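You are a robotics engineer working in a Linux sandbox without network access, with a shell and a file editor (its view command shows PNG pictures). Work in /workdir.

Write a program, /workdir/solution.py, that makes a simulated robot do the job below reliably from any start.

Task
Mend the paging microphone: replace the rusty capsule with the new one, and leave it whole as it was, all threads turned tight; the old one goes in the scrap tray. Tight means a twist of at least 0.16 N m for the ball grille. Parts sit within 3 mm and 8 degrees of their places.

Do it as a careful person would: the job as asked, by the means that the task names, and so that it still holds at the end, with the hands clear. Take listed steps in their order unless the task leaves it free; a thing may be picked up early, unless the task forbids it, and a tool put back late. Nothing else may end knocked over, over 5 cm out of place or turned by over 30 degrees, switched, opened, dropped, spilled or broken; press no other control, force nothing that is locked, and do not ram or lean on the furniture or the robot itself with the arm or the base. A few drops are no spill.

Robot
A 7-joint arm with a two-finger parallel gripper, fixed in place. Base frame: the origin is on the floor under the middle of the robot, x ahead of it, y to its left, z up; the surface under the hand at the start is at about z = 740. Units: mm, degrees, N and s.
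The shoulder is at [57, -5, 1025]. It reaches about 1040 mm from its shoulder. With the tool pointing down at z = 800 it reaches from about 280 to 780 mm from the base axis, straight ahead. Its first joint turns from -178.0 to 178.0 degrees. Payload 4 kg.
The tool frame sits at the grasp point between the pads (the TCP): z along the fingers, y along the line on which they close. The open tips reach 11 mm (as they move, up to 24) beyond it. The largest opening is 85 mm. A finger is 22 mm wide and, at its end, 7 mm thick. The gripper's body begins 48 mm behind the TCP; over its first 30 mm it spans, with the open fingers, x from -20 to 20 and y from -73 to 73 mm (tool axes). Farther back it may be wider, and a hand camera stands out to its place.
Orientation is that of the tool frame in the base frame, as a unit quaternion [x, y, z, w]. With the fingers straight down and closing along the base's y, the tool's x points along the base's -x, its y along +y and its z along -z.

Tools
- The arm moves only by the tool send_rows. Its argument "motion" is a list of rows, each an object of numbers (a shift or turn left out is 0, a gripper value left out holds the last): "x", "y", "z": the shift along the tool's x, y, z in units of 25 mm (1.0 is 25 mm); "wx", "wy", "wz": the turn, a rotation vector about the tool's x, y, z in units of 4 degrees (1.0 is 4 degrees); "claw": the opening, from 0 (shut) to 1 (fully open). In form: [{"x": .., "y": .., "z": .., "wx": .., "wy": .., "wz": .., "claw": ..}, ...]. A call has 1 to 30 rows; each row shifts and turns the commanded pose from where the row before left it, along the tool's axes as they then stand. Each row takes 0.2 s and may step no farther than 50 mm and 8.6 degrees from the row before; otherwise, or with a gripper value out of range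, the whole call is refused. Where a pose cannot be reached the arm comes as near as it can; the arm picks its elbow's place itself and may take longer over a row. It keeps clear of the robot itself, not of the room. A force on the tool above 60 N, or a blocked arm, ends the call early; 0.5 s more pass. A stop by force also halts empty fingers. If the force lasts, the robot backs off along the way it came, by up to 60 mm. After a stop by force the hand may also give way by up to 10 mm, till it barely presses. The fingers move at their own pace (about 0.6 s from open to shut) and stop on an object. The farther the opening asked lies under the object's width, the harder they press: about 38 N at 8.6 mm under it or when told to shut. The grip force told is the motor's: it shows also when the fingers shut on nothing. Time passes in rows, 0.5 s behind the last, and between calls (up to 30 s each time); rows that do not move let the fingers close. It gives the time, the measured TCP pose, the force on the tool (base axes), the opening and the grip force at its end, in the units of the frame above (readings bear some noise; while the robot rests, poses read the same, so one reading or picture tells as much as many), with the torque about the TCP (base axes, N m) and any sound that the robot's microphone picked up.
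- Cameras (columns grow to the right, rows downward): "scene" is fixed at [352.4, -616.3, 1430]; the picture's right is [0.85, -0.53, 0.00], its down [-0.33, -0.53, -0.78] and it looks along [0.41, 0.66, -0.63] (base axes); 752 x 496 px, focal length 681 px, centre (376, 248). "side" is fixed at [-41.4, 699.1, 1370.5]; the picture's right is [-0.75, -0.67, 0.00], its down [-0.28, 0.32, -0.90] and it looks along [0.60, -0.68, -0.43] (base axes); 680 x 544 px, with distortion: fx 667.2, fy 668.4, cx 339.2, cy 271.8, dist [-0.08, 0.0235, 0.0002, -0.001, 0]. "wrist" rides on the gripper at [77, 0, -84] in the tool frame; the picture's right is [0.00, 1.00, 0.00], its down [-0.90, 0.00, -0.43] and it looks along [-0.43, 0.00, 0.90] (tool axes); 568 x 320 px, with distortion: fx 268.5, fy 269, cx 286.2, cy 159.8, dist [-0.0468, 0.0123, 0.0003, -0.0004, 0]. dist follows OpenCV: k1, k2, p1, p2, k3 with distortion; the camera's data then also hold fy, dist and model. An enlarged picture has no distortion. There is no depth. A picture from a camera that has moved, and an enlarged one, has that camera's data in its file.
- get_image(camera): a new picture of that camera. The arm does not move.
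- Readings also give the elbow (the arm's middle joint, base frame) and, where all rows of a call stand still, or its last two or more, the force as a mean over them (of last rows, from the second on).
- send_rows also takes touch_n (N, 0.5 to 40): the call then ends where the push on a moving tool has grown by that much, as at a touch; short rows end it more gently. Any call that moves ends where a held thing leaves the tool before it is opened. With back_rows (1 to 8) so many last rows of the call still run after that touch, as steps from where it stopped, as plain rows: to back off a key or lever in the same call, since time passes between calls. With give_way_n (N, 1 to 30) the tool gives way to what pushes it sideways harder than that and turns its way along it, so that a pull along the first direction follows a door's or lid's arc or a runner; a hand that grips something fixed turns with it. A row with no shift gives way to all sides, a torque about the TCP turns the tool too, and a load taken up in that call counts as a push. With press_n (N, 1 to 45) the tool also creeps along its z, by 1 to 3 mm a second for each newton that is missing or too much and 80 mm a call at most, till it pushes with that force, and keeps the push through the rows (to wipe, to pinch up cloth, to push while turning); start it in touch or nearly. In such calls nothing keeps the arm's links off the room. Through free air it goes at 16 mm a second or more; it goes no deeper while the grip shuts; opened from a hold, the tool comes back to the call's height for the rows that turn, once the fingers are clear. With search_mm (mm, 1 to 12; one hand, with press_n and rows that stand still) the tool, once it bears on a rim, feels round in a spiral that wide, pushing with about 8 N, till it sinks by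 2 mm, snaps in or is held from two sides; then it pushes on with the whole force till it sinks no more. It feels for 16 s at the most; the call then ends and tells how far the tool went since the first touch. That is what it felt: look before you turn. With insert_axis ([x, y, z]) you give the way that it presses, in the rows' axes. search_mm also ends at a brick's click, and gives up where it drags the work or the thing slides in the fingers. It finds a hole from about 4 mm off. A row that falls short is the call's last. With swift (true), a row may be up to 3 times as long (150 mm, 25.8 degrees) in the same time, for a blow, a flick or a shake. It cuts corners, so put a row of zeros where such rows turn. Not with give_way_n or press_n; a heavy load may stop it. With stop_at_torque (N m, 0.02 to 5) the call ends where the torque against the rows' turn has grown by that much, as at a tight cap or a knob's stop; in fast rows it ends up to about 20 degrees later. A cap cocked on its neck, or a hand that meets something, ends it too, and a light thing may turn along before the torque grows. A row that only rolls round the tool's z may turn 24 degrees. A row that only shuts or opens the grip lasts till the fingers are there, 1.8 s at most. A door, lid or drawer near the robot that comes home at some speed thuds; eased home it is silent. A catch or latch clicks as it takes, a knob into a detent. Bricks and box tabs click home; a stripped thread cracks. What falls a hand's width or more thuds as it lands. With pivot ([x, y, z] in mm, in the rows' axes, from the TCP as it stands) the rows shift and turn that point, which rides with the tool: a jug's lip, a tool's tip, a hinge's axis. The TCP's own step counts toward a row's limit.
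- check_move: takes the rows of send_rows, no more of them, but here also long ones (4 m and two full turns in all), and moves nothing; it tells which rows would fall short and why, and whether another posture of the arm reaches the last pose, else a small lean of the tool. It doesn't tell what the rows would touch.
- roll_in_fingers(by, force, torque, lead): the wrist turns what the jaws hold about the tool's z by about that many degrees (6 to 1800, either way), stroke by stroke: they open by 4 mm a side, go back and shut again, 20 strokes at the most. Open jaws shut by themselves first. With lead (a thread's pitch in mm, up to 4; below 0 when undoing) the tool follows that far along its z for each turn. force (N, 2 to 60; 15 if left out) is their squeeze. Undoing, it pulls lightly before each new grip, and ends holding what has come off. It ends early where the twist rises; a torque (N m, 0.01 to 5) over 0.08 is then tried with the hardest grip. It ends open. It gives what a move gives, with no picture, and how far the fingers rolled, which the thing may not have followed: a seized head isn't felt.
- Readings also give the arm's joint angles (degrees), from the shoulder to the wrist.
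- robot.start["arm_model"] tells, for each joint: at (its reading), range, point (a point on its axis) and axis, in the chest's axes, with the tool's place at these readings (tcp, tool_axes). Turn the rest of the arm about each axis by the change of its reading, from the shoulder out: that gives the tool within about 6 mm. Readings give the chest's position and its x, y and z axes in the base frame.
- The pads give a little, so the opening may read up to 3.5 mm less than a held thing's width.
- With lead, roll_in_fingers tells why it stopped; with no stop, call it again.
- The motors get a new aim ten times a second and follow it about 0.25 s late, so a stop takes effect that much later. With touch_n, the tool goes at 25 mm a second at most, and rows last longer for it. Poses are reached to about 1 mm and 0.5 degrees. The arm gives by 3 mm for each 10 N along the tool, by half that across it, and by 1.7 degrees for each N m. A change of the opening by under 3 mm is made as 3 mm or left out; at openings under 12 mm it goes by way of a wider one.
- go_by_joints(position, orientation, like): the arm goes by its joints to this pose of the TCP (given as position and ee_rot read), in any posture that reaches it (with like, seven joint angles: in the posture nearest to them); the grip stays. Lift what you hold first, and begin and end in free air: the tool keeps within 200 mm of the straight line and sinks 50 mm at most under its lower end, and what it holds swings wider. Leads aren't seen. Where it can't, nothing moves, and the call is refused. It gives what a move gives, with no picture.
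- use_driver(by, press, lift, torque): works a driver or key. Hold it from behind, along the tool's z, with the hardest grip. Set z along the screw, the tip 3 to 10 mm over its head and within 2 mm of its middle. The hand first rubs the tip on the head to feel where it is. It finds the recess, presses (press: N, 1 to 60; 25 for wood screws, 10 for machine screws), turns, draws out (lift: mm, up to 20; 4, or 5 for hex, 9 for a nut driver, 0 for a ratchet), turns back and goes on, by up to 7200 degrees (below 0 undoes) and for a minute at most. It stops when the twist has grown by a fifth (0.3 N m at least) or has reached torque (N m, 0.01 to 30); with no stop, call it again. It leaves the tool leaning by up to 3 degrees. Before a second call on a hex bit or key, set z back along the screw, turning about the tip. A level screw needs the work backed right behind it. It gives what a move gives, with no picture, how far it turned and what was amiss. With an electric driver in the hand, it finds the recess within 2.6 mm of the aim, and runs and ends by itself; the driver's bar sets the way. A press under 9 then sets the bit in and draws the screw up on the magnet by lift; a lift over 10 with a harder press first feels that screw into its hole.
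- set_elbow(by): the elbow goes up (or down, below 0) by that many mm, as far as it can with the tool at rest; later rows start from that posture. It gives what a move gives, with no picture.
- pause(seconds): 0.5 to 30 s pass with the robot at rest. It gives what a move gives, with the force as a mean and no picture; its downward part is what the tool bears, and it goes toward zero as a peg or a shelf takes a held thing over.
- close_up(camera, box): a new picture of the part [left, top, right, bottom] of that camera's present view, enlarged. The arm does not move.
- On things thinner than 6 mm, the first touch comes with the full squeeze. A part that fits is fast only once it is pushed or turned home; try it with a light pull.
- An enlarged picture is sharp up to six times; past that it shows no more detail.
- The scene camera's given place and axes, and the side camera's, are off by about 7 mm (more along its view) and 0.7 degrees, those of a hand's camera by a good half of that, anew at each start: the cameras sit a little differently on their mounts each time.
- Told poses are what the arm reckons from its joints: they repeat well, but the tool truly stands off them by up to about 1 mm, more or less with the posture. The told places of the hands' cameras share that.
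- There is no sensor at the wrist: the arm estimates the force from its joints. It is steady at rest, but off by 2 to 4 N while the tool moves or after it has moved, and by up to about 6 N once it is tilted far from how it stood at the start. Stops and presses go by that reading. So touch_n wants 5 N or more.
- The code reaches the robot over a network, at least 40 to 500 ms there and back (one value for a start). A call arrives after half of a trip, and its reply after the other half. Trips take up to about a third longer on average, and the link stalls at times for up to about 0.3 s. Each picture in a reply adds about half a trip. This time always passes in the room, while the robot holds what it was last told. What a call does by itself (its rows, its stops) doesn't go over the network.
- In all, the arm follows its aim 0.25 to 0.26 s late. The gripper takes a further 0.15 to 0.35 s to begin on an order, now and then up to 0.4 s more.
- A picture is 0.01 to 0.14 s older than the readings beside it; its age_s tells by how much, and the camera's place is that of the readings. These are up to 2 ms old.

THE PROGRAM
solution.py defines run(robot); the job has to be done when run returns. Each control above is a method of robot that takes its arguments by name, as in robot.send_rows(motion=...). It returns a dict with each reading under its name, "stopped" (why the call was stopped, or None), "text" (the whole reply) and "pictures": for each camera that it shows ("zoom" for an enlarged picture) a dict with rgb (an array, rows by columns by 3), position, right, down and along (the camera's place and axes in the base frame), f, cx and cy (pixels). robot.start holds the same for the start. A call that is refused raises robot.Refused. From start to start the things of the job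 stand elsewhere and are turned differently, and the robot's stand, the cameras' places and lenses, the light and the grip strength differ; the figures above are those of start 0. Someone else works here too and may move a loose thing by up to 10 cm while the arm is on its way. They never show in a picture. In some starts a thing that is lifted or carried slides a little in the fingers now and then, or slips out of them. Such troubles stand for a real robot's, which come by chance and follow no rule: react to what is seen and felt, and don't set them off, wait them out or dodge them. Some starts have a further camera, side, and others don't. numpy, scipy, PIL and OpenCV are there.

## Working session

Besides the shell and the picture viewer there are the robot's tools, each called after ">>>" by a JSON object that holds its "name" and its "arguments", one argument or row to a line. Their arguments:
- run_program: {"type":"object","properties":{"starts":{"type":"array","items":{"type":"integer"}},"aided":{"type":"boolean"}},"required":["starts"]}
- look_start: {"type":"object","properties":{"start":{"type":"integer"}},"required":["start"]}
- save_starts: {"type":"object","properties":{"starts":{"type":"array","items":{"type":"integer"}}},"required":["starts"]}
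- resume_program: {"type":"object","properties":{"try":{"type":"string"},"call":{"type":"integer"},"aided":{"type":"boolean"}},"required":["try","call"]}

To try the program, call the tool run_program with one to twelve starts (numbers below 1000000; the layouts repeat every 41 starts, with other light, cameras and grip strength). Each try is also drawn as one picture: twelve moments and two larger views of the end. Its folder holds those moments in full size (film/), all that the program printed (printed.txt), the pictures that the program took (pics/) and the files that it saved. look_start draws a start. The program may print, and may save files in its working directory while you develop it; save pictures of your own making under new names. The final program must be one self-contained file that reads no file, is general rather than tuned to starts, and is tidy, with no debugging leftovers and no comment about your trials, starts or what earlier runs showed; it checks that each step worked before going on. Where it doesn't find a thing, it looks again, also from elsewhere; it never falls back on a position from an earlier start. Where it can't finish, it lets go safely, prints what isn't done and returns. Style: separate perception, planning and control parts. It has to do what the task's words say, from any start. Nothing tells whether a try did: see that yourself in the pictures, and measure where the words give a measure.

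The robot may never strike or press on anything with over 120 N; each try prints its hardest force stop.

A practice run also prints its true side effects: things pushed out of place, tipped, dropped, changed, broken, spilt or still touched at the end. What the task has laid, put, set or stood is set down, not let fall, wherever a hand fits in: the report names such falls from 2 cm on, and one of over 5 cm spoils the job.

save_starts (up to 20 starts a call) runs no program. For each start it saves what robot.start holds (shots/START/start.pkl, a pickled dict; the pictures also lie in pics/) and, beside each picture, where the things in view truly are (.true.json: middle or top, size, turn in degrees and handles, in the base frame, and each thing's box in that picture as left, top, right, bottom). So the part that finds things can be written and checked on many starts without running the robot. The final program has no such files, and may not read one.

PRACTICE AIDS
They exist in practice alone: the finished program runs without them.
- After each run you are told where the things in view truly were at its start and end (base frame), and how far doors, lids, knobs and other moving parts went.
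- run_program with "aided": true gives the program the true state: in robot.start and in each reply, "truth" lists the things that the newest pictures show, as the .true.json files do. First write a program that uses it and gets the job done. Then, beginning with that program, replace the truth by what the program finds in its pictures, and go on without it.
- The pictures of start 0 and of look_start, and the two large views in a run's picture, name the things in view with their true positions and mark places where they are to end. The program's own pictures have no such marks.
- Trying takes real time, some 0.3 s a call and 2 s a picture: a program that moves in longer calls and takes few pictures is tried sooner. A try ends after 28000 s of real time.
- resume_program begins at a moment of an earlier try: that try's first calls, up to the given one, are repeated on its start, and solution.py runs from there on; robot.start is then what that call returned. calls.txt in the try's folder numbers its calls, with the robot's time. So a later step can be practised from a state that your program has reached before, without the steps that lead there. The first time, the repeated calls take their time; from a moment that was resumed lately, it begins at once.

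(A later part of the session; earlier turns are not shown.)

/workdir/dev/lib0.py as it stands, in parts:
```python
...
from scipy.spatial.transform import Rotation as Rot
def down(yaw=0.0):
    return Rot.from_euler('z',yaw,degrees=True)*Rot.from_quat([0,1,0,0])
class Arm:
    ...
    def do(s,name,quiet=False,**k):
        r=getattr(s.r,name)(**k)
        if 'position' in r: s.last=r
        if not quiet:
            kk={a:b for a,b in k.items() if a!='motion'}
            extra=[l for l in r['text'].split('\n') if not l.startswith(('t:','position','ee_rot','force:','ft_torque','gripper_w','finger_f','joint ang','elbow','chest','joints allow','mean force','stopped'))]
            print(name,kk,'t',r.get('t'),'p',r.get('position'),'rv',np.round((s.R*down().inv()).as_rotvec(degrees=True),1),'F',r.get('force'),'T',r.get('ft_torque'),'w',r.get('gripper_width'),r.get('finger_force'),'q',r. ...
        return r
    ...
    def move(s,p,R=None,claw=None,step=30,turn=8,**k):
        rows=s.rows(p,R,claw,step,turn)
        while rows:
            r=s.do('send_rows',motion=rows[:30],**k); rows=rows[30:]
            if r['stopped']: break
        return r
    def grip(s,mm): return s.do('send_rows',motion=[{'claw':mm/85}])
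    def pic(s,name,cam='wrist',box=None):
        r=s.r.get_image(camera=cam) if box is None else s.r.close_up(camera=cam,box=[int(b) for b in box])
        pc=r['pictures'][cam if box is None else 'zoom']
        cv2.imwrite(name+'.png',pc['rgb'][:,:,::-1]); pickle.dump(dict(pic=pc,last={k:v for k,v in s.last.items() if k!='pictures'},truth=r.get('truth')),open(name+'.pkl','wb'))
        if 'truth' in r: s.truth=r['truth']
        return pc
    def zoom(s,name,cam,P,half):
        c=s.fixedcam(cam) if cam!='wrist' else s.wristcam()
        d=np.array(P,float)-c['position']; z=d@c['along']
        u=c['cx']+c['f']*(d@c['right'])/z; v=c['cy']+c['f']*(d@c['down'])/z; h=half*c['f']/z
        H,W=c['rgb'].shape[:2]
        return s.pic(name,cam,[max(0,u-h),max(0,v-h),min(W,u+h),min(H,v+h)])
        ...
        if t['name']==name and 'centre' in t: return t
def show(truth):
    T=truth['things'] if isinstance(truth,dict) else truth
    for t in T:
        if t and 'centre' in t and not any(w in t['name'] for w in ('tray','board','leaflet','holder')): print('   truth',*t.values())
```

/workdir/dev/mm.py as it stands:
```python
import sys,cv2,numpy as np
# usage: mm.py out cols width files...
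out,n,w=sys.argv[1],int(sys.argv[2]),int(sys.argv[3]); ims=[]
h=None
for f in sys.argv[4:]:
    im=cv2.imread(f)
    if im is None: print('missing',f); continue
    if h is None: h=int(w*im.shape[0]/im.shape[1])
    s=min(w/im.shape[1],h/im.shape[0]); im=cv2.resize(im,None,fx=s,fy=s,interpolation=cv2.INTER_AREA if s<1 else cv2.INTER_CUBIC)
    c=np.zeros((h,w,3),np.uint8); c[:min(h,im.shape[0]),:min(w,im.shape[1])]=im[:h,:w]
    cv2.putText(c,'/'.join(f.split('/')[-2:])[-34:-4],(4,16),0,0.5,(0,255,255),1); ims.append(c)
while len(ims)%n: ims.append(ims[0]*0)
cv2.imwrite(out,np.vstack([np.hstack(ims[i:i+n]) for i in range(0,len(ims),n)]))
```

>>> {"name": "resume_program", "arguments": {
  "try": "005_start5",
  "call": 13,
  "aided": true
}}

```text
start 5: the program ran to its end; ended at 166 s after 27 calls; force stops 0; side effects: paging liner is still touched; picture: runs/006_start5/film.png
truly, at the start (base frame, mm): new capsule middle [690.0, -270.0, 769.0], turned -90.0 degrees; ball grille middle [685.0, -120.0, 863.0], turned -90.0 degrees; scrap tray top [690.0, 50.0, 753.0], turned -90.0 degrees; scrap tray middle [690.0, 50.0, 760.0], turned -90.0 degrees; paging microphone middle [685.0, -120.0, 797.0], turned -90.0 degrees
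truly, at the end (base frame, mm): foam liner middle [685.0, -121.0, 899.0], turned -90.0 degrees; new capsule middle [690.0, -270.0, 769.0], turned -90.0 degrees; ball grille middle [551.0, -61.0, 764.0], turned 91.0 degrees; rusty capsule middle [685.0, -120.0, 856.0], turned -90.0 degrees; scrap tray top [690.0, 50.0, 753.0], turned -90.0 degrees; paging microphone middle [685.0, -120.0, 797.0], turned -90.0 degrees; microphone board middle [730.0, -120.0, 744.0], turned -90.0 degrees; capsule holder middle [690.0, -270.0, 754.0], turned -90.0 degrees; scrap tray middle [690.0, 50.0, 760.0], turned -90.0 degrees; microphone leaflet middle [987.0, -114.0, 873.0], turned -85.0 degrees
2] w 85.2 0.0 q [-32.9, 37.6, -43.4, 86.4, 26.9, 66.4, 164.9] stop None [] []
   truth foam liner [685.0, -120.0, 860.0] [27.0, 27.0, 29.0] -90.0 0 [846.0, 875.0]
   truth new capsule [690.0, -270.0, 769.0] [20.0, 20.0, 31.0] -90.0 0 [753.0, 784.0]
   truth ball grille [551.0, -61.0, 764.0] [52.0, 52.0, 48.0] 91.0 0 [740.0, 788.0]
   truth paging microphone [685.0, -120.0, 797.0] [120.0, 120.0, 97.0] -90.0 0 [749.0, 846.0]
send_rows {} t 154.2 p [684.9, -120.1, 929.7] rv [0.  0.2 0.2] F [-0.6, 2.2, -0.4] T [-0.18, -0.15, -0.02] w 85.2 0.1 q [-24.4, 56.3, -40.9, 47.1, 33.1, 85.5, 175.8] stop None [] []
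   truth foam liner [685.0, -120.0, 860.0] [27.0, 27.0, 29.0] -90.0 0 [846.0, 875.0]
   truth new capsule [690.0, -270.0, 769.0] [20.0, 20.0, 31.0] -90.0 0 [753.0, 784.0]
   truth ball grille [551.0, -61.0, 764.0] [52.0, 52.0, 48.0] 91.0 0 [740.0, 788.0]
   truth paging microphone [685.0, -120.0, 797.0] [120.0, 120.0, 97.0] -90.0 0 [749.0, 846.0]
send_rows {} t 156.8 p [685.2, -121.0, 875.2] rv [-0.1 -0.1 -0.3] F [1.2, 0.9, -0.4] T [-0.05, 0.14, 0.06] w 50.4 0.0 q [-25.4, 58.5, -39.8, 53.2, 34.1, 77.7, 173.4] stop None [] []
send_rows {} t 158.2 p [685.2, -120.9, 875.4] rv [-0.1 -0.1 -0.3] F [1.3, 1.0, -0.4] T [-0.06, 0.16, 0.07] w 36.4 0.1 q [-25.4, 58.5, -39.8, 53.2, 34.1, 77.7, 173.4] stop None [] []
send_rows {} t 159.5 p [685.2, -120.9, 875.4] rv [-0.1 -0.1 -0.3] F [1.2, 0.9, -0.4] T [-0.03, 0.15, 0.07] w 32.4 0.1 q [-25.4, 58.5, -39.8, 53.2, 34.1, 77.7, 173.4] stop None [] []
send_rows {} t 160.6 p [685.3, -120.7, 875.4] rv [-0.1 -0.1 -0.3] F [1.2, 1.0, -0.3] T [-0.01, 0.15, 0.07] w 28.4 0.5 q [-25.4, 58.5, -39.9, 53.2, 34.1, 77.7, 173.4] stop None [] []
send_rows {} t 161.7 p [685.2, -120.0, 875.7] rv [ 0.  -0.1 -0.3] F [1.6, 1.6, -0.5] T [0.09, 0.02, -0.01] w 26.8 9.8 q [-25.5, 58.5, -39.9, 53.3, 34.1, 77.6, 173.4] stop None [] []
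send_rows {} t 164.7 p [685.7, -120.3, 914.0] rv [-0.1 -0.1 -0.3] F [-0.3, 0.3, -2.2] T [0.16, -0.13, 0.02] w 26.8 9.2 q [-24.8, 56.6, -40.3, 49.4, 33.1, 82.7, 174.8] stop None ['heard: pop'] []
   truth foam liner [685.0, -121.0, 899.0] [27.0, 27.0, 29.0] -90.0 0 [884.0, 913.0]
   truth new capsule [690.0, -270.0, 769.0] [20.0, 20.0, 31.0] -90.0 0 [753.0, 784.0]
   truth ball grille [551.0, -61.0, 764.0] [52.0, 52.0, 48.0] 91.0 0 [740.0, 788.0]
   truth rusty capsule [685.0, -120.0, 856.0] [20.0, 20.0, 31.0] -90.0 0 [841.0, 871.0]
   truth paging microphone [685.0, -120.0, 797.0] [120.0, 120.0, 97.0] -90.0 0 [749.0, 846.0]
```

```bash
cd /workdir; ls runs; cd runs/006_start5; python3 ../../dev/mm.py ../../dev/m.png 4 480 s5.png d5.png w6.png s7.png w8.png z8.png z9.png z10.png w11.png z11.png s11.png; cat printed.txt
```

```text
003_start0
004_start5
005_start5
006_start5
   truth foam liner [685.0, -120.0, 860.0] [27.0, 27.0, 29.0] -90.0 0 [846.0, 875.0]
   truth new capsule [690.0, -270.0, 769.0] [20.0, 20.0, 31.0] -90.0 0 [753.0, 784.0]
   truth ball grille [684.0, -119.0, 922.0] [52.0, 52.0, 48.0] 71.0 1 [897.0, 946.0]
   truth paging microphone [685.0, -120.0, 797.0] [120.0, 120.0, 97.0] -90.0 0 [749.0, 846.0]
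send_rows {} t 144.6 p [549.8, -60.4, 930.2] rv [-0.1  0.2  0.2] F [1.0, 0.2, -0.9] T [-0.01, 0.04, 0.05] w 51.6 33.1 q [-31.9, 37.7, -42.2, 85.7, 26.6, 67.2, 165.3] stop None [] []
send_rows {} t 146.4 p [551.2, -59.5, 789.6] rv [-0.1  0.3  0.2] F [0.0, 0.3, -1.5] T [0.09, -0.1, 0.11] w 51.6 32.7 q [-28.1, 48.9, -35.3, 94.3, 35.5, 48.9, 158.0] stop None [] []
   truth foam liner [685.0, -120.0, 860.0] [27.0, 27.0, 29.0] -90.0 0 [846.0, 875.0]
   truth new capsule [690.0, -270.0, 769.0] [20.0, 20.0, 31.0] -90.0 0 [753.0, 784.0]
   truth ball grille [552.0, -60.0, 782.0] [52.0, 52.0, 48.0] 91.0 1 [757.0, 806.0]
   truth paging microphone [685.0, -120.0, 797.0] [120.0, 120.0, 97.0] -90.0 0 [749.0, 846.0]
send_rows {'touch_n': 6} t 148.5 p [550.7, -60.8, 772.4] rv [-0.1  0.3  0.1] F [-0.5, 1.4, 0.0] T [-0.08, -0.12, 0.02] w 51.6 33.1 q [-27.7, 50.5, -34.3, 94.8, 36.7, 46.9, 157.2] stop stopped in row 5: the force on the tool changed by as much as was asked; the commanded pose now lies on the row's line, as far along as the tool got [] []
   truth foam liner [685.0, -120.0, 860.0] [27.0, 27.0, 29.0] -90.0 0 [846.0, 875.0]
   truth new capsule [690.0, -270.0, 769.0] [20.0, 20.0, 31.0] -90.0 0 [753.0, 784.0]
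   truth ball grille [551.0, -61.0, 764.0] [52.0, 52.0, 48.0] 91.0 1 [740.0, 789.0]
   truth paging microphone [685.0, -120.0, 797.0] [120.0, 120.0, 97.0] -90.0 0 [749.0, 846.0]
send_rows {} t 150.2 p [550.8, -60.8, 772.3] rv [-0.1  0.3  0.1] F [0.0, 1.2, -0.8] T [-0.06, -0.13, 0.02] w 85.2 0.0 q [-27.7, 50.5, -34.3, 94.8, 36.7, 46.9, 157.2] stop None [] []
send_rows {} t 152.2 p [549.0, -59.4, 930.6] rv [ 0.3 -0.3  0.1] F [0.3, 0.7, -2.5] T [-0.06, -0.07, -0.02] w 85.2 0.0 q [-32.9, 37.6, -43.4, 86.4, 26.9, 66.4, 164.9] stop None [] []
   truth foam liner [685.0, -120.0, 860.0] [27.0, 27.0, 29.0] -90.0 0 [846.0, 875.0]
   truth new capsule [690.0, -270.0, 769.0] [20.0, 20.0, 31.0] -90.0 0 [753.0, 784.0]
   truth ball grille [551.0, -61.0, 764.0] [52.0, 52.0, 48.0] 91.0 0 [740.0, 788.0]
   truth paging microphone [685.0, -120.0, 797.0] [120.0, 120.0, 97.0] -90.0 0 [749.0, 846.0]
send_rows {} t 154.2 p [684.9, -120.1, 929.7] rv [0.  0.2 0.2] F [-0.6, 2.2, -0.4] T [-0.18, -0.15, -0.02] w 85.2 0.1 q [-24.4, 56.3, -40.9, 47.1, 33.1, 85.5, 175.8] stop None [] []
   truth foam liner [685.0, -120.0, 860.0] [27.0, 27.0, 29.0] -90.0 0 [846.0, 875.0]
   truth new capsule [690.0, -270.0, 769.0] [20.0, 20.0, 31.0] -90.0 0 [753.0, 784.0]
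   truth ball grille [551.0, -61.0, 764.0] [52.0, 52.0, 48.0] 91.0 0 [740.0, 788.0]
   truth paging microphone [685.0, -120.0, 797.0] [120.0, 120.0, 97.0] -90.0 0 [749.0, 846.0]
send_rows {} t 156.8 p [685.2, -121.0, 875.2] rv [-0.1 -0.1 -0.3] F [1.2, 0.9, -0.4] T [-0.05, 0.14, 0.06] w 50.4 0.0 q [-25.4, 58.5, -39.8, 53.2, 34.1, 77.7, 173.4] stop None [] []
send_rows {} t 158.2 p [685.2, -120.9, 875.4] rv [-0.1 -0.1 -0.3] F [1.3, 1.0, -0.4] T [-0.06, 0.16, 0.07] w 36.4 0.1 q [-25.4, 58.5, -39.8, 53.2, 34.1, 77.7, 173.4] stop None [] []
send_rows {} t 159.5 p [685.2, -120.9, 875.4] rv [-0.1 -0.1 -0.3] F [1.2, 0.9, -0.4] T [-0.03, 0.15, 0.07] w 32.4 0.1 q [-25.4, 58.5, -39.8, 53.2, 34.1, 77.7, 173.4] stop None [] []
send_rows {} t 160.6 p [685.3, -120.7, 875.4] rv [-0.1 -0.1 -0.3] F [1.2, 1.0, -0.3] T [-0.01, 0.15, 0.07] w 28.4 0.5 q [-25.4, 58.5, -39.9, 53.2, 34.1, 77.7, 173.4] stop None [] []
send_rows {} t 161.7 p [685.2, -120.0, 875.7] rv [ 0.  -0.1 -0.3] F [1.6, 1.6, -0.5] T [0.09, 0.02, -0.01] w 26.8 9.8 q [-25.5, 58.5, -39.9, 53.3, 34.1, 77.6, 173.4] stop None [] []
send_rows {} t 164.7 p [685.7, -120.3, 914.0] rv [-0.1 -0.1 -0.3] F [-0.3, 0.3, -2.2] T [0.16, -0.13, 0.02] w 26.8 9.2 q [-24.8, 56.6, -40.3, 49.4, 33.1, 82.7, 174.8] stop None ['heard: pop'] []
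   truth foam liner [685.0, -121.0, 899.0] [27.0, 27.0, 29.0] -90.0 0 [884.0, 913.0]
   truth new capsule [690.0, -270.0, 769.0] [20.0, 20.0, 31.0] -90.0 0 [753.0, 784.0]
   truth ball grille [551.0, -61.0, 764.0] [52.0, 52.0, 48.0] 91.0 0 [740.0, 788.0]
   truth rusty capsule [685.0, -120.0, 856.0] [20.0, 20.0, 31.0] -90.0 0 [841.0, 871.0]
   truth paging microphone [685.0, -120.0, 797.0] [120.0, 120.0, 97.0] -90.0 0 [749.0, 846.0]
```

View /workdir/dev/m.png

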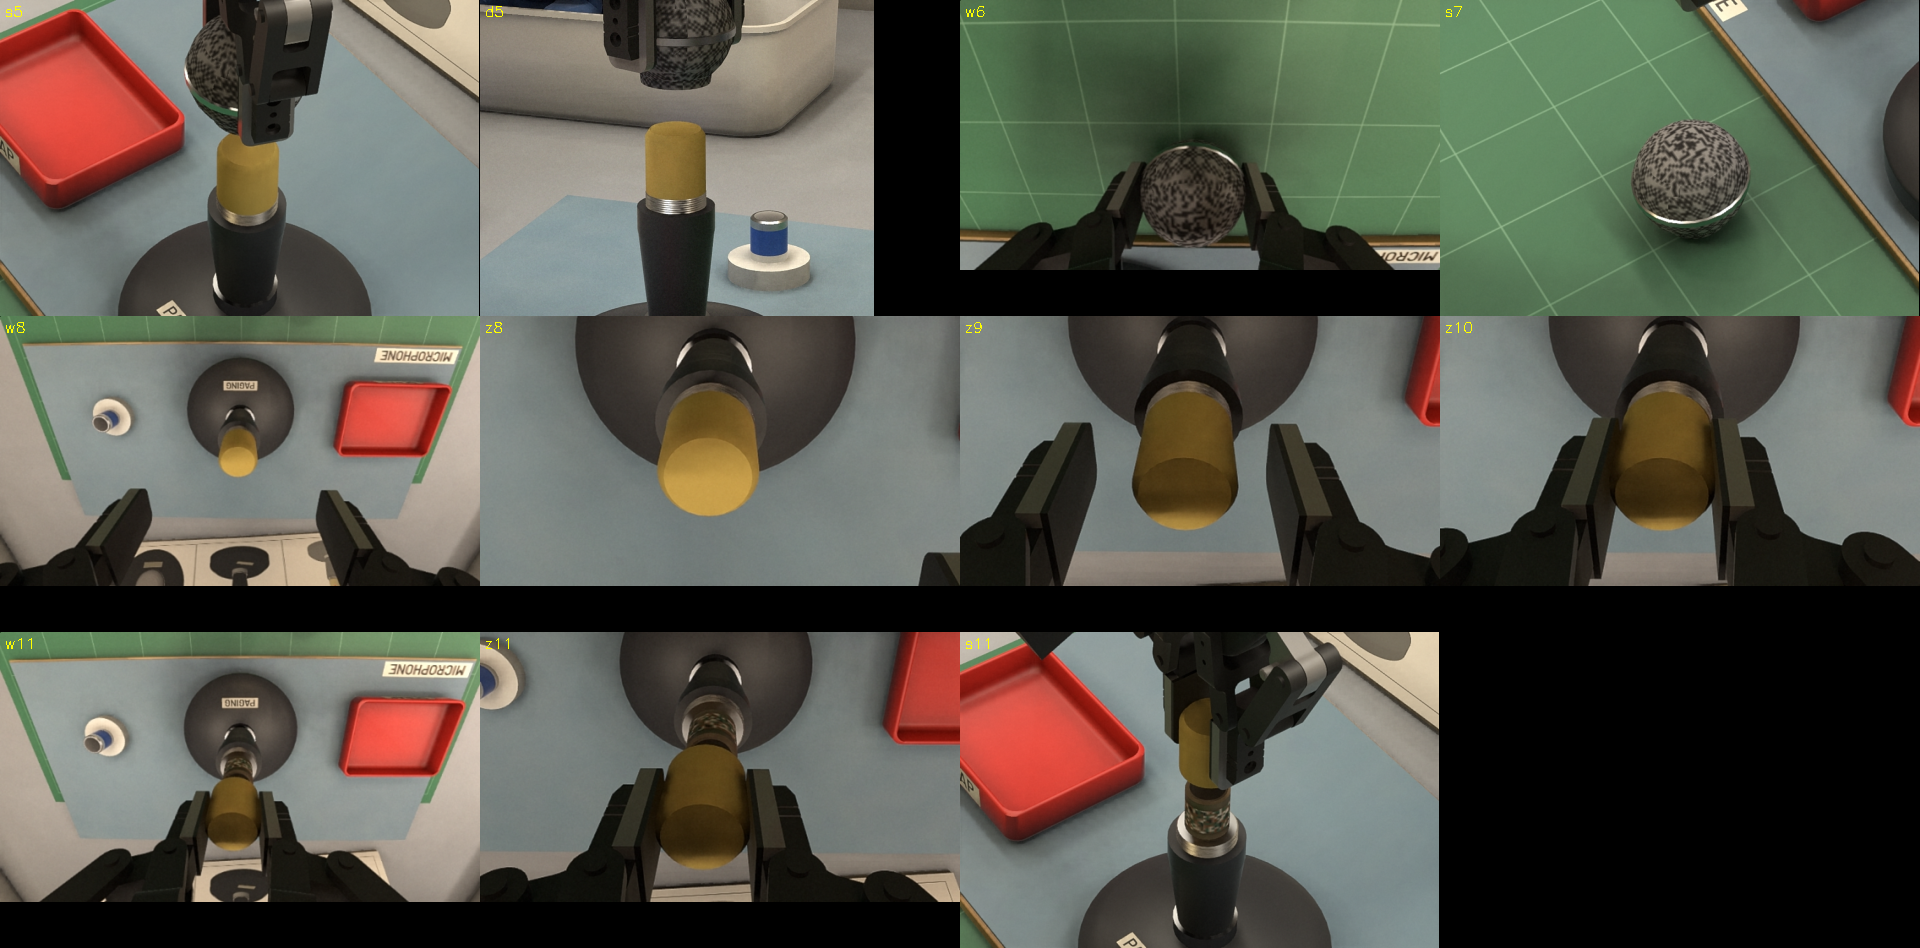

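```bash
cd /workdir; tail -5 runs/006_start5/calls.txt; python3 - <<'E'
s=open('dev/lib0.py').read()
s=s.replace("def down(yaw","_log=open('log.txt','w')\ndef print(*a):\n    _log.write(' '.join(map(str,a))+'\\n'); _log.flush()\ndef down(yaw",1)
s=s.replace(",'q',r.get('joint angles'),'stop',r.get('stopped'),extra,list(r.get('pictures',{})))",",str(r.get('stopped') or '')[:110],*extra)")
s=s.replace("def show(truth):","def show(truth,only=''):").replace("if t and 'centre' in t and","if t and 'centre' in t and only in t['name'] and")
open('dev/lib0.py','w').write(s)
E
cat > dev/e4.py <<'E'
def run(robot):
    a=Arm(robot)
    g=np.array([685,-120,863.])
    a.move([685,-120,930],down())
    a.move([550,-170,930],down())
    a.move([550,-170,790])
    a.move([550,-170,750],step=5,touch_n=5)
    a.pic('w6');show(a.truth,'foam')
    a.grip(50)
    a.move([550,-170,930],down())
    a.move([685,-120,930],down())
    a.zoom('z8','wrist',[685,-120,855],30); show(a.truth,'foam')
    a.move([685,-120,874],down(),claw=45/85)
    a.zoom('z9','wrist',[685,-120,855],30)
    a.grip(0)
    a.zoom('z10','wrist',[685,-120,855],30)
    for i in range(6):
        a.do('send_rows',motion=[{'z':-1.5/25},{},{}])
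    a.move([685,-120,915],step=4)
    a.zoom('z11','wrist',[685,-120,875],40); a.zoom('s11','scene',[685,-120,875],50); a.zoom('d11','side',[685,-120,875],50); show(a.truth)
    a.move([690,50,915]); a.move([690,50,800]); a.move([690,50,760],step=5,touch_n=5)
    a.grip(40);a.move([690,50,915]); a.pic('w12'); show(a.truth,'rusty')
    a.move([720,-120,915],claw=1)
    a.zoom('z13','wrist',[685,-120,846],22); a.zoom('s13','scene',[685,-120,846],40);
E
cat dev/lib0.py dev/e4.py > solution.py
```

```text
36 161.8 s close_up
37 164.7 s send_rows
38 164.8 s get_image
39 165.1 s close_up
40 165.4 s close_up
```

>>> {"name": "resume_program", "arguments": {
  "try": "006_start5",
  "call": 37,
  "aided": true
}}

```text
start 5: the program ran to its end; ended at 203 s after 35 calls; force stops 0; side effects: none; picture: runs/007_start5/film.png
truly, at the start (base frame, mm): new capsule middle [690.0, -270.0, 769.0], turned -90.0 degrees; ball grille middle [685.0, -120.0, 863.0], turned -90.0 degrees; scrap tray top [690.0, 50.0, 753.0], turned -90.0 degrees; scrap tray middle [690.0, 50.0, 760.0], turned -90.0 degrees; paging microphone middle [685.0, -120.0, 797.0], turned -90.0 degrees
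truly, at the end (base frame, mm): foam liner middle [550.0, -170.0, 754.0], turned -90.0 degrees; new capsule middle [690.0, -270.0, 769.0], turned -90.0 degrees; ball grille middle [551.0, -61.0, 764.0], turned 91.0 degrees; rusty capsule middle [690.0, 50.0, 768.0], turned -90.0 degrees; scrap tray top [690.0, 50.0, 753.0], turned -90.0 degrees; paging microphone middle [685.0, -120.0, 797.0], turned -90.0 degrees; microphone board middle [730.0, -120.0, 744.0], turned -90.0 degrees; capsule holder middle [690.0, -270.0, 754.0], turned -90.0 degrees; scrap tray middle [690.0, 50.0, 760.0], turned -90.0 degrees; microphone leaflet middle [987.0, -114.0, 873.0], turned -85.0 degrees
```

```bash
cd /workdir; cd runs/007_start5; python3 ../../dev/mm.py ../../dev/m.png 4 480 w6.png z8.png z9.png z10.png z11.png s11.png d11.png w12.png z13.png s13.png; cat log.txt
```

```text
send_rows {} t 165.6 p [684.5, -119.9, 930.0] rv [0.  0.1 0.1] F [0.4, 1.3, -1.5] T [-0.07, -0.07, 0.12] w 26.8 9.9 
send_rows {} t 167.2 p [549.8, -170.5, 930.1] rv [-0.1 -0.2  0.2] F [0.5, 0.6, -0.7] T [0.09, 0.1, 0.16] w 26.8 9.5 
send_rows {} t 169.0 p [550.3, -169.3, 789.1] rv [0.  0.1 0.2] F [0.5, 0.6, 0.3] T [-0.16, 0.08, 0.12] w 26.8 9.3 
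send_rows {'touch_n': 5} t 170.9 p [550.2, -169.9, 769.3] rv [-0.1  0.   0.2] F [0.6, 0.5, 0.4] T [0.09, 0.0, 0.03] w 26.8 9.3 stopped in row 6: the force on the tool changed by as much as was asked; the commanded pose now lies on the ro
   truth foam liner [550.0, -170.0, 755.0] [27.0, 27.0, 29.0] -90.0 0 [740.0, 769.0]
send_rows {} t 172.5 p [550.2, -170.0, 769.4] rv [-0.1  0.   0.2] F [0.6, 0.4, 0.3] T [0.09, 0.01, 0.03] w 50.4 0.0 
send_rows {} t 174.6 p [549.2, -169.4, 930.4] rv [-0.2 -0.2 -0.2] F [-0.2, 0.7, -1.9] T [0.12, -0.13, 0.05] w 50.4 0.1 
send_rows {} t 176.2 p [685.8, -120.9, 929.6] rv [ 0.   0.2 -0.3] F [0.6, -0.4, -0.2] T [-0.09, -0.09, 0.0] w 50.4 0.1 
send_rows {} t 178.6 p [684.4, -119.4, 874.3] rv [0.  0.  0.3] F [0.4, 1.0, -0.8] T [-0.05, -0.03, 0.01] w 45.6 0.0 
send_rows {} t 180.2 p [684.4, -119.3, 874.5] rv [0.  0.  0.3] F [0.2, 0.9, -0.8] T [-0.04, -0.06, 0.01] w 20.0 32.7 
send_rows {} t 181.8 p [684.7, -119.4, 875.4] rv [0.  0.  0.3] F [0.2, 1.1, -0.9] T [-0.08, -0.08, 0.02] w 20.0 33.0 
send_rows {} t 183.1 p [684.5, -119.7, 877.0] rv [0.  0.  0.3] F [0.1, -0.7, -1.4] T [0.14, 0.01, -0.02] w 20.0 32.9 
send_rows {} t 184.4 p [684.5, -119.7, 878.8] rv [0.  0.  0.3] F [0.0, -0.6, -2.1] T [0.13, -0.01, -0.02] w 20.0 32.5 
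send_rows {} t 185.7 p [684.5, -119.5, 880.5] rv [0.  0.  0.3] F [-0.2, -0.1, -2.0] T [0.09, -0.08, -0.07] w 20.0 32.7 
send_rows {} t 186.9 p [684.6, -119.6, 881.3] rv [0.  0.  0.3] F [-0.1, 0.2, -1.4] T [0.1, -0.04, -0.08] w 20.0 32.9 
send_rows {} t 188.2 p [684.4, -119.6, 883.5] rv [0.  0.  0.3] F [0.2, 0.7, -1.8] T [0.01, 0.06, -0.12] w 20.0 32.9 
send_rows {} t 190.5 p [685.6, -120.7, 915.6] rv [0.  0.  0.3] F [-0.8, 1.2, -1.9] T [0.0, -0.16, -0.05] w 20.0 32.5 
   truth foam liner [550.0, -170.0, 754.0] [27.0, 27.0, 29.0] -90.0 0 [740.0, 769.0]
   truth new capsule [690.0, -270.0, 769.0] [20.0, 20.0, 31.0] -90.0 0 [753.0, 784.0]
   truth ball grille [551.0, -61.0, 764.0] [52.0, 52.0, 48.0] 91.0 0 [740.0, 788.0]
   truth rusty capsule [686.0, -121.0, 897.0] [20.0, 20.0, 31.0] -90.0 0 [881.0, 912.0]
   truth paging microphone [685.0, -120.0, 797.0] [120.0, 120.0, 97.0] -90.0 0 [749.0, 846.0]
send_rows {} t 194.0 p [689.9, 49.6, 914.7] rv [ 0.2 -0.2  0.3] F [0.4, 0.9, -0.8] T [0.01, 0.04, 0.02] w 20.0 32.9 
send_rows {} t 195.5 p [690.0, 49.9, 799.2] rv [ 0.3 -0.3  0.3] F [0.2, 1.2, -1.1] T [-0.1, -0.02, 0.07] w 20.0 33.2 
send_rows {'touch_n': 5} t 197.1 p [690.1, 51.1, 786.6] rv [ 0.3 -0.2  0.5] F [0.8, -0.1, 0.8] T [0.12, 0.16, 0.08] w 20.0 32.9 stopped in row 5: the force on the tool changed by as much as was asked; the commanded pose now lies on the ro
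send_rows {} t 198.4 p [689.6, 50.0, 786.7] rv [ 0.3 -0.2  0.3] F [1.1, 0.7, -0.2] T [0.05, 0.14, 0.1] w 40.4 0.0 
send_rows {} t 200.2 p [690.3, 51.0, 915.5] rv [ 0.3 -0.3  0.3] F [-0.1, -0.5, -1.0] T [0.03, -0.17, -0.08] w 40.4 0.1 
   truth rusty capsule [690.0, 50.0, 768.0] [20.0, 20.0, 31.0] -90.0 0 [753.0, 784.0]
send_rows {} t 202.5 p [720.2, -119.5, 915.1] rv [ 0.5 -0.1  0.6] F [-0.4, 1.9, -0.4] T [-0.19, -0.22, -0.09] w 84.8 0.0 
```

View /workdir/dev/m.png

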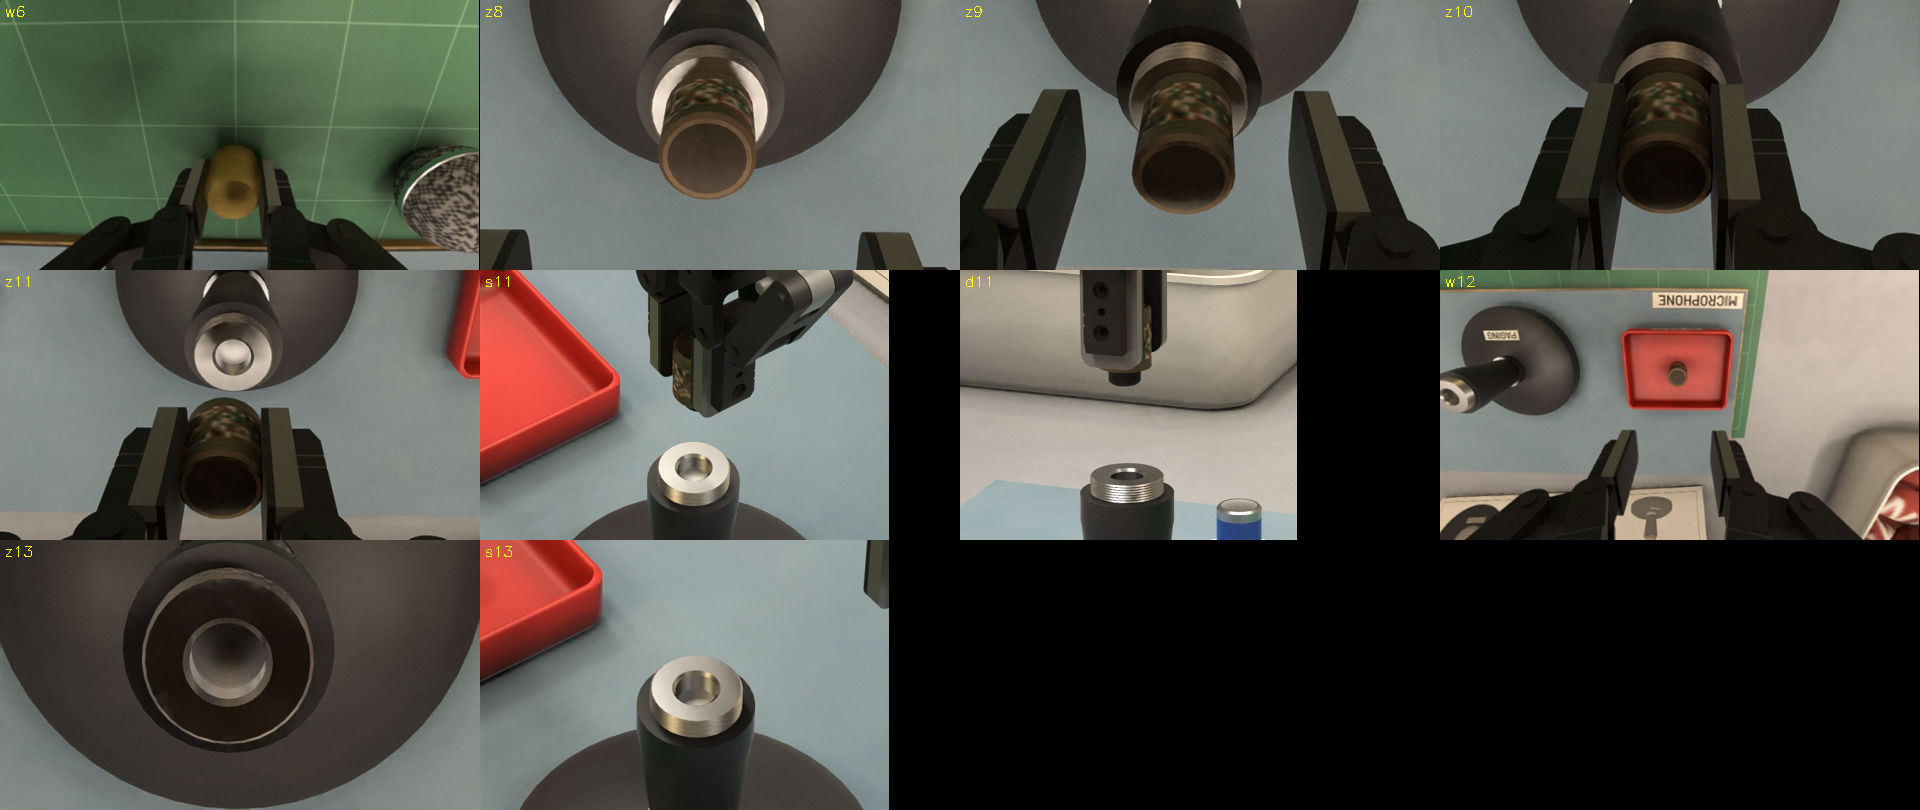

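```bash
cd /workdir; tail -4 runs/007_start5/calls.txt; cat > dev/e5.py <<'E'
def run(robot):
    a=Arm(robot)
    g=np.array([685,-120,863.])
    a.move([690,-270,915],down(),claw=45/85)
    a.move([690,-270,830],down())
    a.zoom('z1','wrist',[690,-270,770],30)
    a.move([690,-270,787],down())
    a.grip(0)
    a.move([690,-270,830],step=8)
    a.move([690,-270,900])
    a.move([685,-120,900]); a.zoom('z2','wrist',[685,-120,865],35); show(a.truth,'new')
    a.move([685,-120,885],step=8); a.zoom('z3','wrist',[685,-120,865],35); show(a.truth,'new')
    a.move([685,-120,865],step=3,touch_n=6); a.pic('w4'); show(a.truth,'new')
    a.do('send_rows',motion=[{}]*5,press_n=15); a.pic('w4'); show(a.truth,'new')
    a.do('send_rows',motion=[{'z':-3/25}])
    a.grip(45); a.move([685,-120,930],down()); a.pic('w5'); show(a.truth,'new')
    a.move([550,-170,930],down(),claw=50/85)
    a.move([550,-170,830]); a.zoom('z5','wrist',[550,-170,755],35)
    a.move([550,-170,770]); a.grip(24)
    a.move([550,-170,915]); a.move([685,-120,915]); a.move([685,-120,905]); a.zoom('z6','wrist',[685,-120,885],35); show(a.truth,'foam')
    a.move([685,-120,865],step=3,touch_n=6); a.pic('w7'); show(a.truth,'foam')
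    a.do('send_rows',motion=[{}]*5,press_n=10); a.pic('w7'); show(a.truth,'foam')
    a.grip(50); a.move([685,-120,930],down());a.zoom('s8','side',[685,-120,860],40); show(a.truth,'foam')
    a.move([551,-61,930],down(),claw=1)
    a.move([551,-61,840]); a.zoom('z9','wrist',[551,-61,764],45)
    a.move([551,-61,772]); a.grip(0)
    a.move([551,-61,930]); a.move([685,-120,930]); a.move([685,-120,912]); a.zoom('s10','side',[685,-120,880],50); show(a.truth,'grille')
    a.move([685,-120,865],step=3,touch_n=6); a.zoom('s11','side',[685,-120,860],50); show(a.truth,'grille')
    for i in range(4):
        r=a.do('roll_in_fingers',by=1800,force=30,lead=1.0,torque=0.22)
        a.zoom(f's12{i}','side',[685,-120,860],50); show(a.truth)
        if r['stopped']: print(r['text']);break
    a.move([685,-120,950],claw=1)
E
cat dev/lib0.py dev/e5.py > solution.py
```

```text
69 200.4 s get_image
70 202.5 s send_rows
71 202.7 s close_up
72 203.1 s close_up
```

>>> {"name": "resume_program", "arguments": {
  "try": "007_start5",
  "call": 70,
  "aided": true
}}

```text
start 5: the program ran to its end; ended at 298 s after 51 calls; force stops 0; side effects: none; picture: runs/008_start5/film.png
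truly, at the start (base frame, mm): new capsule middle [690.0, -270.0, 769.0], turned -90.0 degrees; ball grille middle [685.0, -120.0, 863.0], turned -90.0 degrees; scrap tray top [690.0, 50.0, 753.0], turned -90.0 degrees; scrap tray middle [690.0, 50.0, 760.0], turned -90.0 degrees; paging microphone middle [685.0, -120.0, 797.0], turned -90.0 degrees
truly, at the end (base frame, mm): foam liner middle [682.0, -119.0, 860.0], turned -138.0 degrees; new capsule middle [690.0, -270.0, 769.0], turned -90.0 degrees; ball grille middle [502.0, -55.0, 764.0], turned -125.0 degrees; rusty capsule middle [691.0, 50.0, 768.0], turned -90.0 degrees; scrap tray top [690.0, 50.0, 753.0], turned -90.0 degrees; paging microphone middle [685.0, -120.0, 797.0], turned -90.0 degrees; microphone board middle [730.0, -120.0, 744.0], turned -90.0 degrees; capsule holder middle [690.0, -270.0, 754.0], turned -90.0 degrees; scrap tray middle [690.0, 50.0, 760.0], turned -90.0 degrees; microphone leaflet middle [987.0, -114.0, 873.0], turned -85.0 degrees
```

```bash
cd /workdir; cd runs/008_start5; python3 ../../dev/mm.py ../../dev/m.png 4 480 z1.png z2.png z3.png z5.png z6.png s8.png z9.png s10.png s11.png s120.png s121.png s122.png; cat log.txt
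```

```text
missing s121.png
missing s122.png
send_rows {} t 204.4 p [703.7, -196.3, 915.1] rv [ 0.2 -0.1 -0.3] F [0.9, 2.1, -0.5] T [-0.15, 0.0, 0.15] w 44.8 0.1  out of reach, approached as far as the arm can: row 4 (row 4: joint 7 at its end (1 is at the shoulder); short by 24.0 mm and 0.0 degrees)
send_rows {} t 205.5 p [699.8, -212.9, 896.5] rv [ 0.2 -0.2 -0.7] F [1.2, 0.9, 0.0] T [0.08, 0.14, 0.1] w 44.8 0.0  out of reach, approached as far as the arm can: row 1 (row 1: joint 7 at its end (1 is at the shoulder); short by 4.0 mm and 0.0 degrees)
send_rows {} t 207.2 p [696.0, -230.0, 863.4] rv [ 0.1 -0.2 -0.7] F [1.1, 0.3, -0.5] T [-0.07, 0.11, 0.08] w 44.8 0.0  out of reach, approached as far as the arm can: row 2 (row 2: joint 7 at its end (1 is at the shoulder); short by 12.0 mm and 0.0 degrees)
send_rows {} t 208.7 p [695.9, -230.0, 863.3] rv [ 0.2 -0.2 -0.7] F [1.3, 0.5, -0.4] T [-0.09, 0.15, 0.08] w 0.0 26.1 
send_rows {} t 209.8 p [694.3, -236.3, 858.1] rv [ 0.2 -0.2 -1.3] F [1.2, 0.4, -1.1] T [0.06, 0.16, 0.15] w 0.0 26.1  out of reach, approached as far as the arm can: row 2 (row 2: joint 7 at its end (1 is at the shoulder); short by 6.0 mm and 0.0 degrees)
send_rows {} t 210.7 p [693.5, -237.7, 860.6] rv [ 0.2 -0.2 -1.3] F [-0.1, 0.8, -1.7] T [0.03, -0.1, 0.01] w 0.0 26.1  out of reach, approached as far as the arm can: row 1 (row 1: joint 7 at its end (1 is at the shoulder); short by 24.0 mm and 0.0 degrees)
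send_rows {} t 212.4 p [684.8, -120.9, 900.2] rv [-0.2 -0.3 -1.3] F [0.6, 0.7, -0.5] T [-0.05, 0.11, 0.0] w 0.0 26.4 
   truth new capsule [690.0, -270.0, 769.0] [20.0, 20.0, 31.0] -90.0 0 [753.0, 784.0]
send_rows {} t 213.8 p [684.9, -119.5, 883.9] rv [ 0.  -0.3 -1.3] F [0.2, 1.1, 0.4] T [-0.06, -0.01, 0.18] w 0.0 26.7 
   truth new capsule [690.0, -270.0, 769.0] [20.0, 20.0, 31.0] -90.0 0 [753.0, 784.0]
send_rows {'touch_n': 6} t 216.5 p [684.8, -120.7, 869.8] rv [ 0.  -0.3 -1.3] F [-0.2, 0.4, 0.0] T [0.08, -0.07, 0.0] w 0.0 23.1 stopped in row 7: the force on the tool changed by as much as was asked; the commanded pose now lies on the ro
   truth new capsule [690.0, -270.0, 769.0] [20.0, 20.0, 31.0] -90.0 0 [753.0, 784.0]
send_rows {'press_n': 15} t 218.5 p [684.9, -120.7, 869.7] rv [-0.1 -0.5 -1.3] F [-3.3, 0.6, 15.2] T [0.06, 0.14, -0.02] w 0.0 23.0 
   truth new capsule [690.0, -270.0, 769.0] [20.0, 20.0, 31.0] -90.0 0 [753.0, 784.0]
send_rows {} t 219.7 p [684.8, -120.7, 869.8] rv [-0.1 -0.3 -1.3] F [-3.0, 0.7, 11.8] T [0.05, -0.01, 0.01] w 0.0 22.8 
send_rows {} t 221.4 p [684.9, -120.5, 869.7] rv [ 0.  -0.3 -1.3] F [-0.2, 0.6, 0.3] T [0.07, -0.22, 0.02] w 44.8 0.0 
send_rows {} t 222.7 p [685.1, -118.9, 922.3] rv [ 0.1 -0.3 -0.1] F [0.9, 0.9, -1.1] T [-0.23, 0.02, 0.06] w 44.8 0.0 
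   truth new capsule [690.0, -270.0, 769.0] [20.0, 20.0, 31.0] -90.0 0 [753.0, 784.0]
send_rows {} t 224.7 p [550.3, -170.7, 931.3] rv [-0.2 -0.2  0. ] F [0.9, 0.4, -0.4] T [0.1, 0.13, -0.01] w 50.0 0.1 
send_rows {} t 226.2 p [549.1, -169.9, 829.0] rv [-0.2  0.2 -0.1] F [0.1, 0.4, 0.0] T [-0.11, -0.14, 0.09] w 50.0 0.0 
send_rows {} t 227.6 p [549.4, -169.7, 770.4] rv [-0.2  0.2 -0.1] F [0.5, 0.3, -0.1] T [0.07, 0.02, 0.06] w 50.0 0.1 
send_rows {} t 228.9 p [549.3, -169.7, 770.8] rv [-0.2  0.2 -0.1] F [0.2, 0.4, 0.1] T [0.06, 0.02, 0.06] w 24.8 1.6 
send_rows {} t 230.6 p [549.9, -170.2, 915.0] rv [-0.2  0.1  0. ] F [-0.1, 0.7, -1.5] T [0.15, -0.18, -0.05] w 24.8 2.5 
send_rows {} t 232.3 p [685.0, -120.5, 913.2] rv [-0.2  0.6 -0.1] F [0.3, 0.5, -0.8] T [-0.05, -0.08, 0.05] w 24.8 2.6 
send_rows {} t 233.2 p [686.2, -119.5, 905.8] rv [-0.2  0.3 -0.1] F [-0.1, 0.2, -0.1] T [-0.03, -0.04, 0.11] w 24.8 2.1 
   truth foam liner [687.0, -120.0, 890.0] [27.0, 27.0, 29.0] -90.0 0 [875.0, 904.0]
send_rows {'touch_n': 6} t 236.8 p [684.3, -120.4, 869.5] rv [-0.2  0.2  0. ] F [0.7, 0.6, 1.7] T [0.14, 0.14, 0.04] w 24.8 3.3 stopped in row 14: the held thing left the tool; the commanded pose is now the measured one
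   truth foam liner [685.0, -121.0, 860.0] [27.0, 27.0, 29.0] -89.0 0 [846.0, 875.0]
send_rows {'press_n': 10} t 238.8 p [684.2, -120.5, 869.4] rv [0. 0. 0.] F [-1.2, 0.4, 10.9] T [0.25, 0.18, 0.07] w 24.8 2.7 
   truth foam liner [685.0, -121.0, 860.0] [27.0, 27.0, 29.0] -89.0 0 [846.0, 875.0]
send_rows {} t 240.8 p [684.6, -120.9, 869.3] rv [0.1 0.1 0. ] F [0.7, 0.5, -0.2] T [0.09, 0.14, 0.08] w 49.6 0.0 
send_rows {} t 242.1 p [685.2, -118.4, 922.9] rv [-0.3  0.3  0. ] F [0.2, 0.8, -1.9] T [0.1, -0.08, 0.12] w 49.6 0.1 
   truth foam liner [686.0, -122.0, 860.0] [27.0, 27.0, 29.0] -89.0 0 [846.0, 875.0]
send_rows {} t 244.5 p [550.6, -61.8, 929.5] rv [-0.2 -0.5 -0.1] F [0.3, 0.7, -0.8] T [-0.09, -0.14, 0.09] w 85.2 0.0 
send_rows {} t 245.8 p [550.7, -60.4, 839.5] rv [ 0.  -0.1 -0.1] F [0.5, 1.2, -0.2] T [-0.19, -0.01, -0.05] w 85.2 0.1 
send_rows {} t 247.4 p [555.0, -61.5, 780.5] rv [ 0.9 -0.5 -0.5] F [5.4, -1.4, 15.5] T [0.63, 0.21, -0.11] w 84.8 0.0 
send_rows {} t 249.1 p [551.9, -60.9, 772.6] rv [ 0.2 -0.3  0. ] F [0.3, 1.9, -0.9] T [-0.34, -0.1, 0.09] w 0.0 26.6 
send_rows {} t 251.0 p [550.8, -60.5, 930.1] rv [ 0.2 -0.3  0. ] F [0.0, 0.6, -1.3] T [-0.02, -0.03, 0.0] w 0.0 26.6 
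send_rows {} t 252.8 p [684.1, -120.0, 928.9] rv [ 0.3 -0.1  0. ] F [0.8, 0.8, -1.1] T [-0.18, -0.04, 0.03] w 0.0 26.3 
send_rows {} t 253.7 p [685.4, -119.8, 912.8] rv [ 0.2 -0.2  0. ] F [0.6, 0.8, -0.3] T [-0.06, -0.05, 0.08] w 0.0 26.4 
   truth ball grille [502.0, -55.0, 764.0] [52.0, 52.0, 48.0] -125.0 142 [726.0, 803.0]
send_rows {'touch_n': 6} t 256.4 p [686.0, -120.3, 897.3] rv [ 0.2 -0.2  0. ] F [-0.9, 0.3, 2.3] T [-0.12, -0.12, -0.05] w 0.0 22.8 stopped in row 8: the force on the tool changed by as much as was asked; the commanded pose now lies on the ro
   truth ball grille [502.0, -55.0, 764.0] [52.0, 52.0, 48.0] -125.0 142 [726.0, 803.0]
roll_in_fingers {'by': 1800, 'force': 30, 'lead': 1.0, 'torque': 0.22} t 295.8 p [686.3, -121.3, 897.7] rv [   0.     0.3 -160.8] F [1.2, 1.0, 0.5] T [-0.13, 0.11, 0.04] w 0.0 23.1 the grip shut on nothing fingers rolled: 323.0 strokes: 3
   truth foam liner [682.0, -119.0, 860.0] [27.0, 27.0, 29.0] -138.0 0 [846.0, 875.0]
   truth new capsule [690.0, -270.0, 769.0] [20.0, 20.0, 31.0] -90.0 0 [753.0, 784.0]
   truth ball grille [502.0, -55.0, 764.0] [52.0, 52.0, 48.0] -125.0 142 [726.0, 803.0]
   truth rusty capsule [691.0, 50.0, 768.0] [20.0, 20.0, 31.0] -90.0 0 [753.0, 784.0]
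   truth paging microphone [685.0, -120.0, 797.0] [120.0, 120.0, 97.0] -90.0 0 [749.0, 846.0]
t: 295.8
position: [686.3, -121.3, 897.7]
ee_rot: [0.986, 0.167, 0.0, -0.002]
force: [1.2, 1.0, 0.5]
mean force: [1.21, 0.76, 1.57]
ft_torque: [-0.13, 0.11, 0.04]
gripper_width: 0.0
finger_force: 23.1
joint angles: [-27.4, 60.2, -49.6, 50.1, 41.5, 83.6, 10.6]
elbow: [378.0, -173.9, 1238.1]
chest position: [-0.2, 0.0, 1024.7]
chest axes: [[1.0, 0.0, 0.0], [0.0, 1.0, 0.0], [0.0, 0.0, 1.0]]
fingers rolled: 323.0
strokes: 3
stopped: the grip shut on nothing
send_rows {} t 297.7 p [685.1, -119.9, 949.6] rv [   0.     0.3 -160.8] F [0.5, 0.8, -1.1] T [-0.04, -0.01, -0.1] w 84.8 0.1 [ WARN:0@0.123] global loadsave.cpp:275 findDecoder imread_('s121.png'): can't open/read file: check file path/integrity
[ WARN:0@0.123] global loadsave.cpp:275 findDecoder imread_('s122.png'): can't open/read file: check file path/integrity
```

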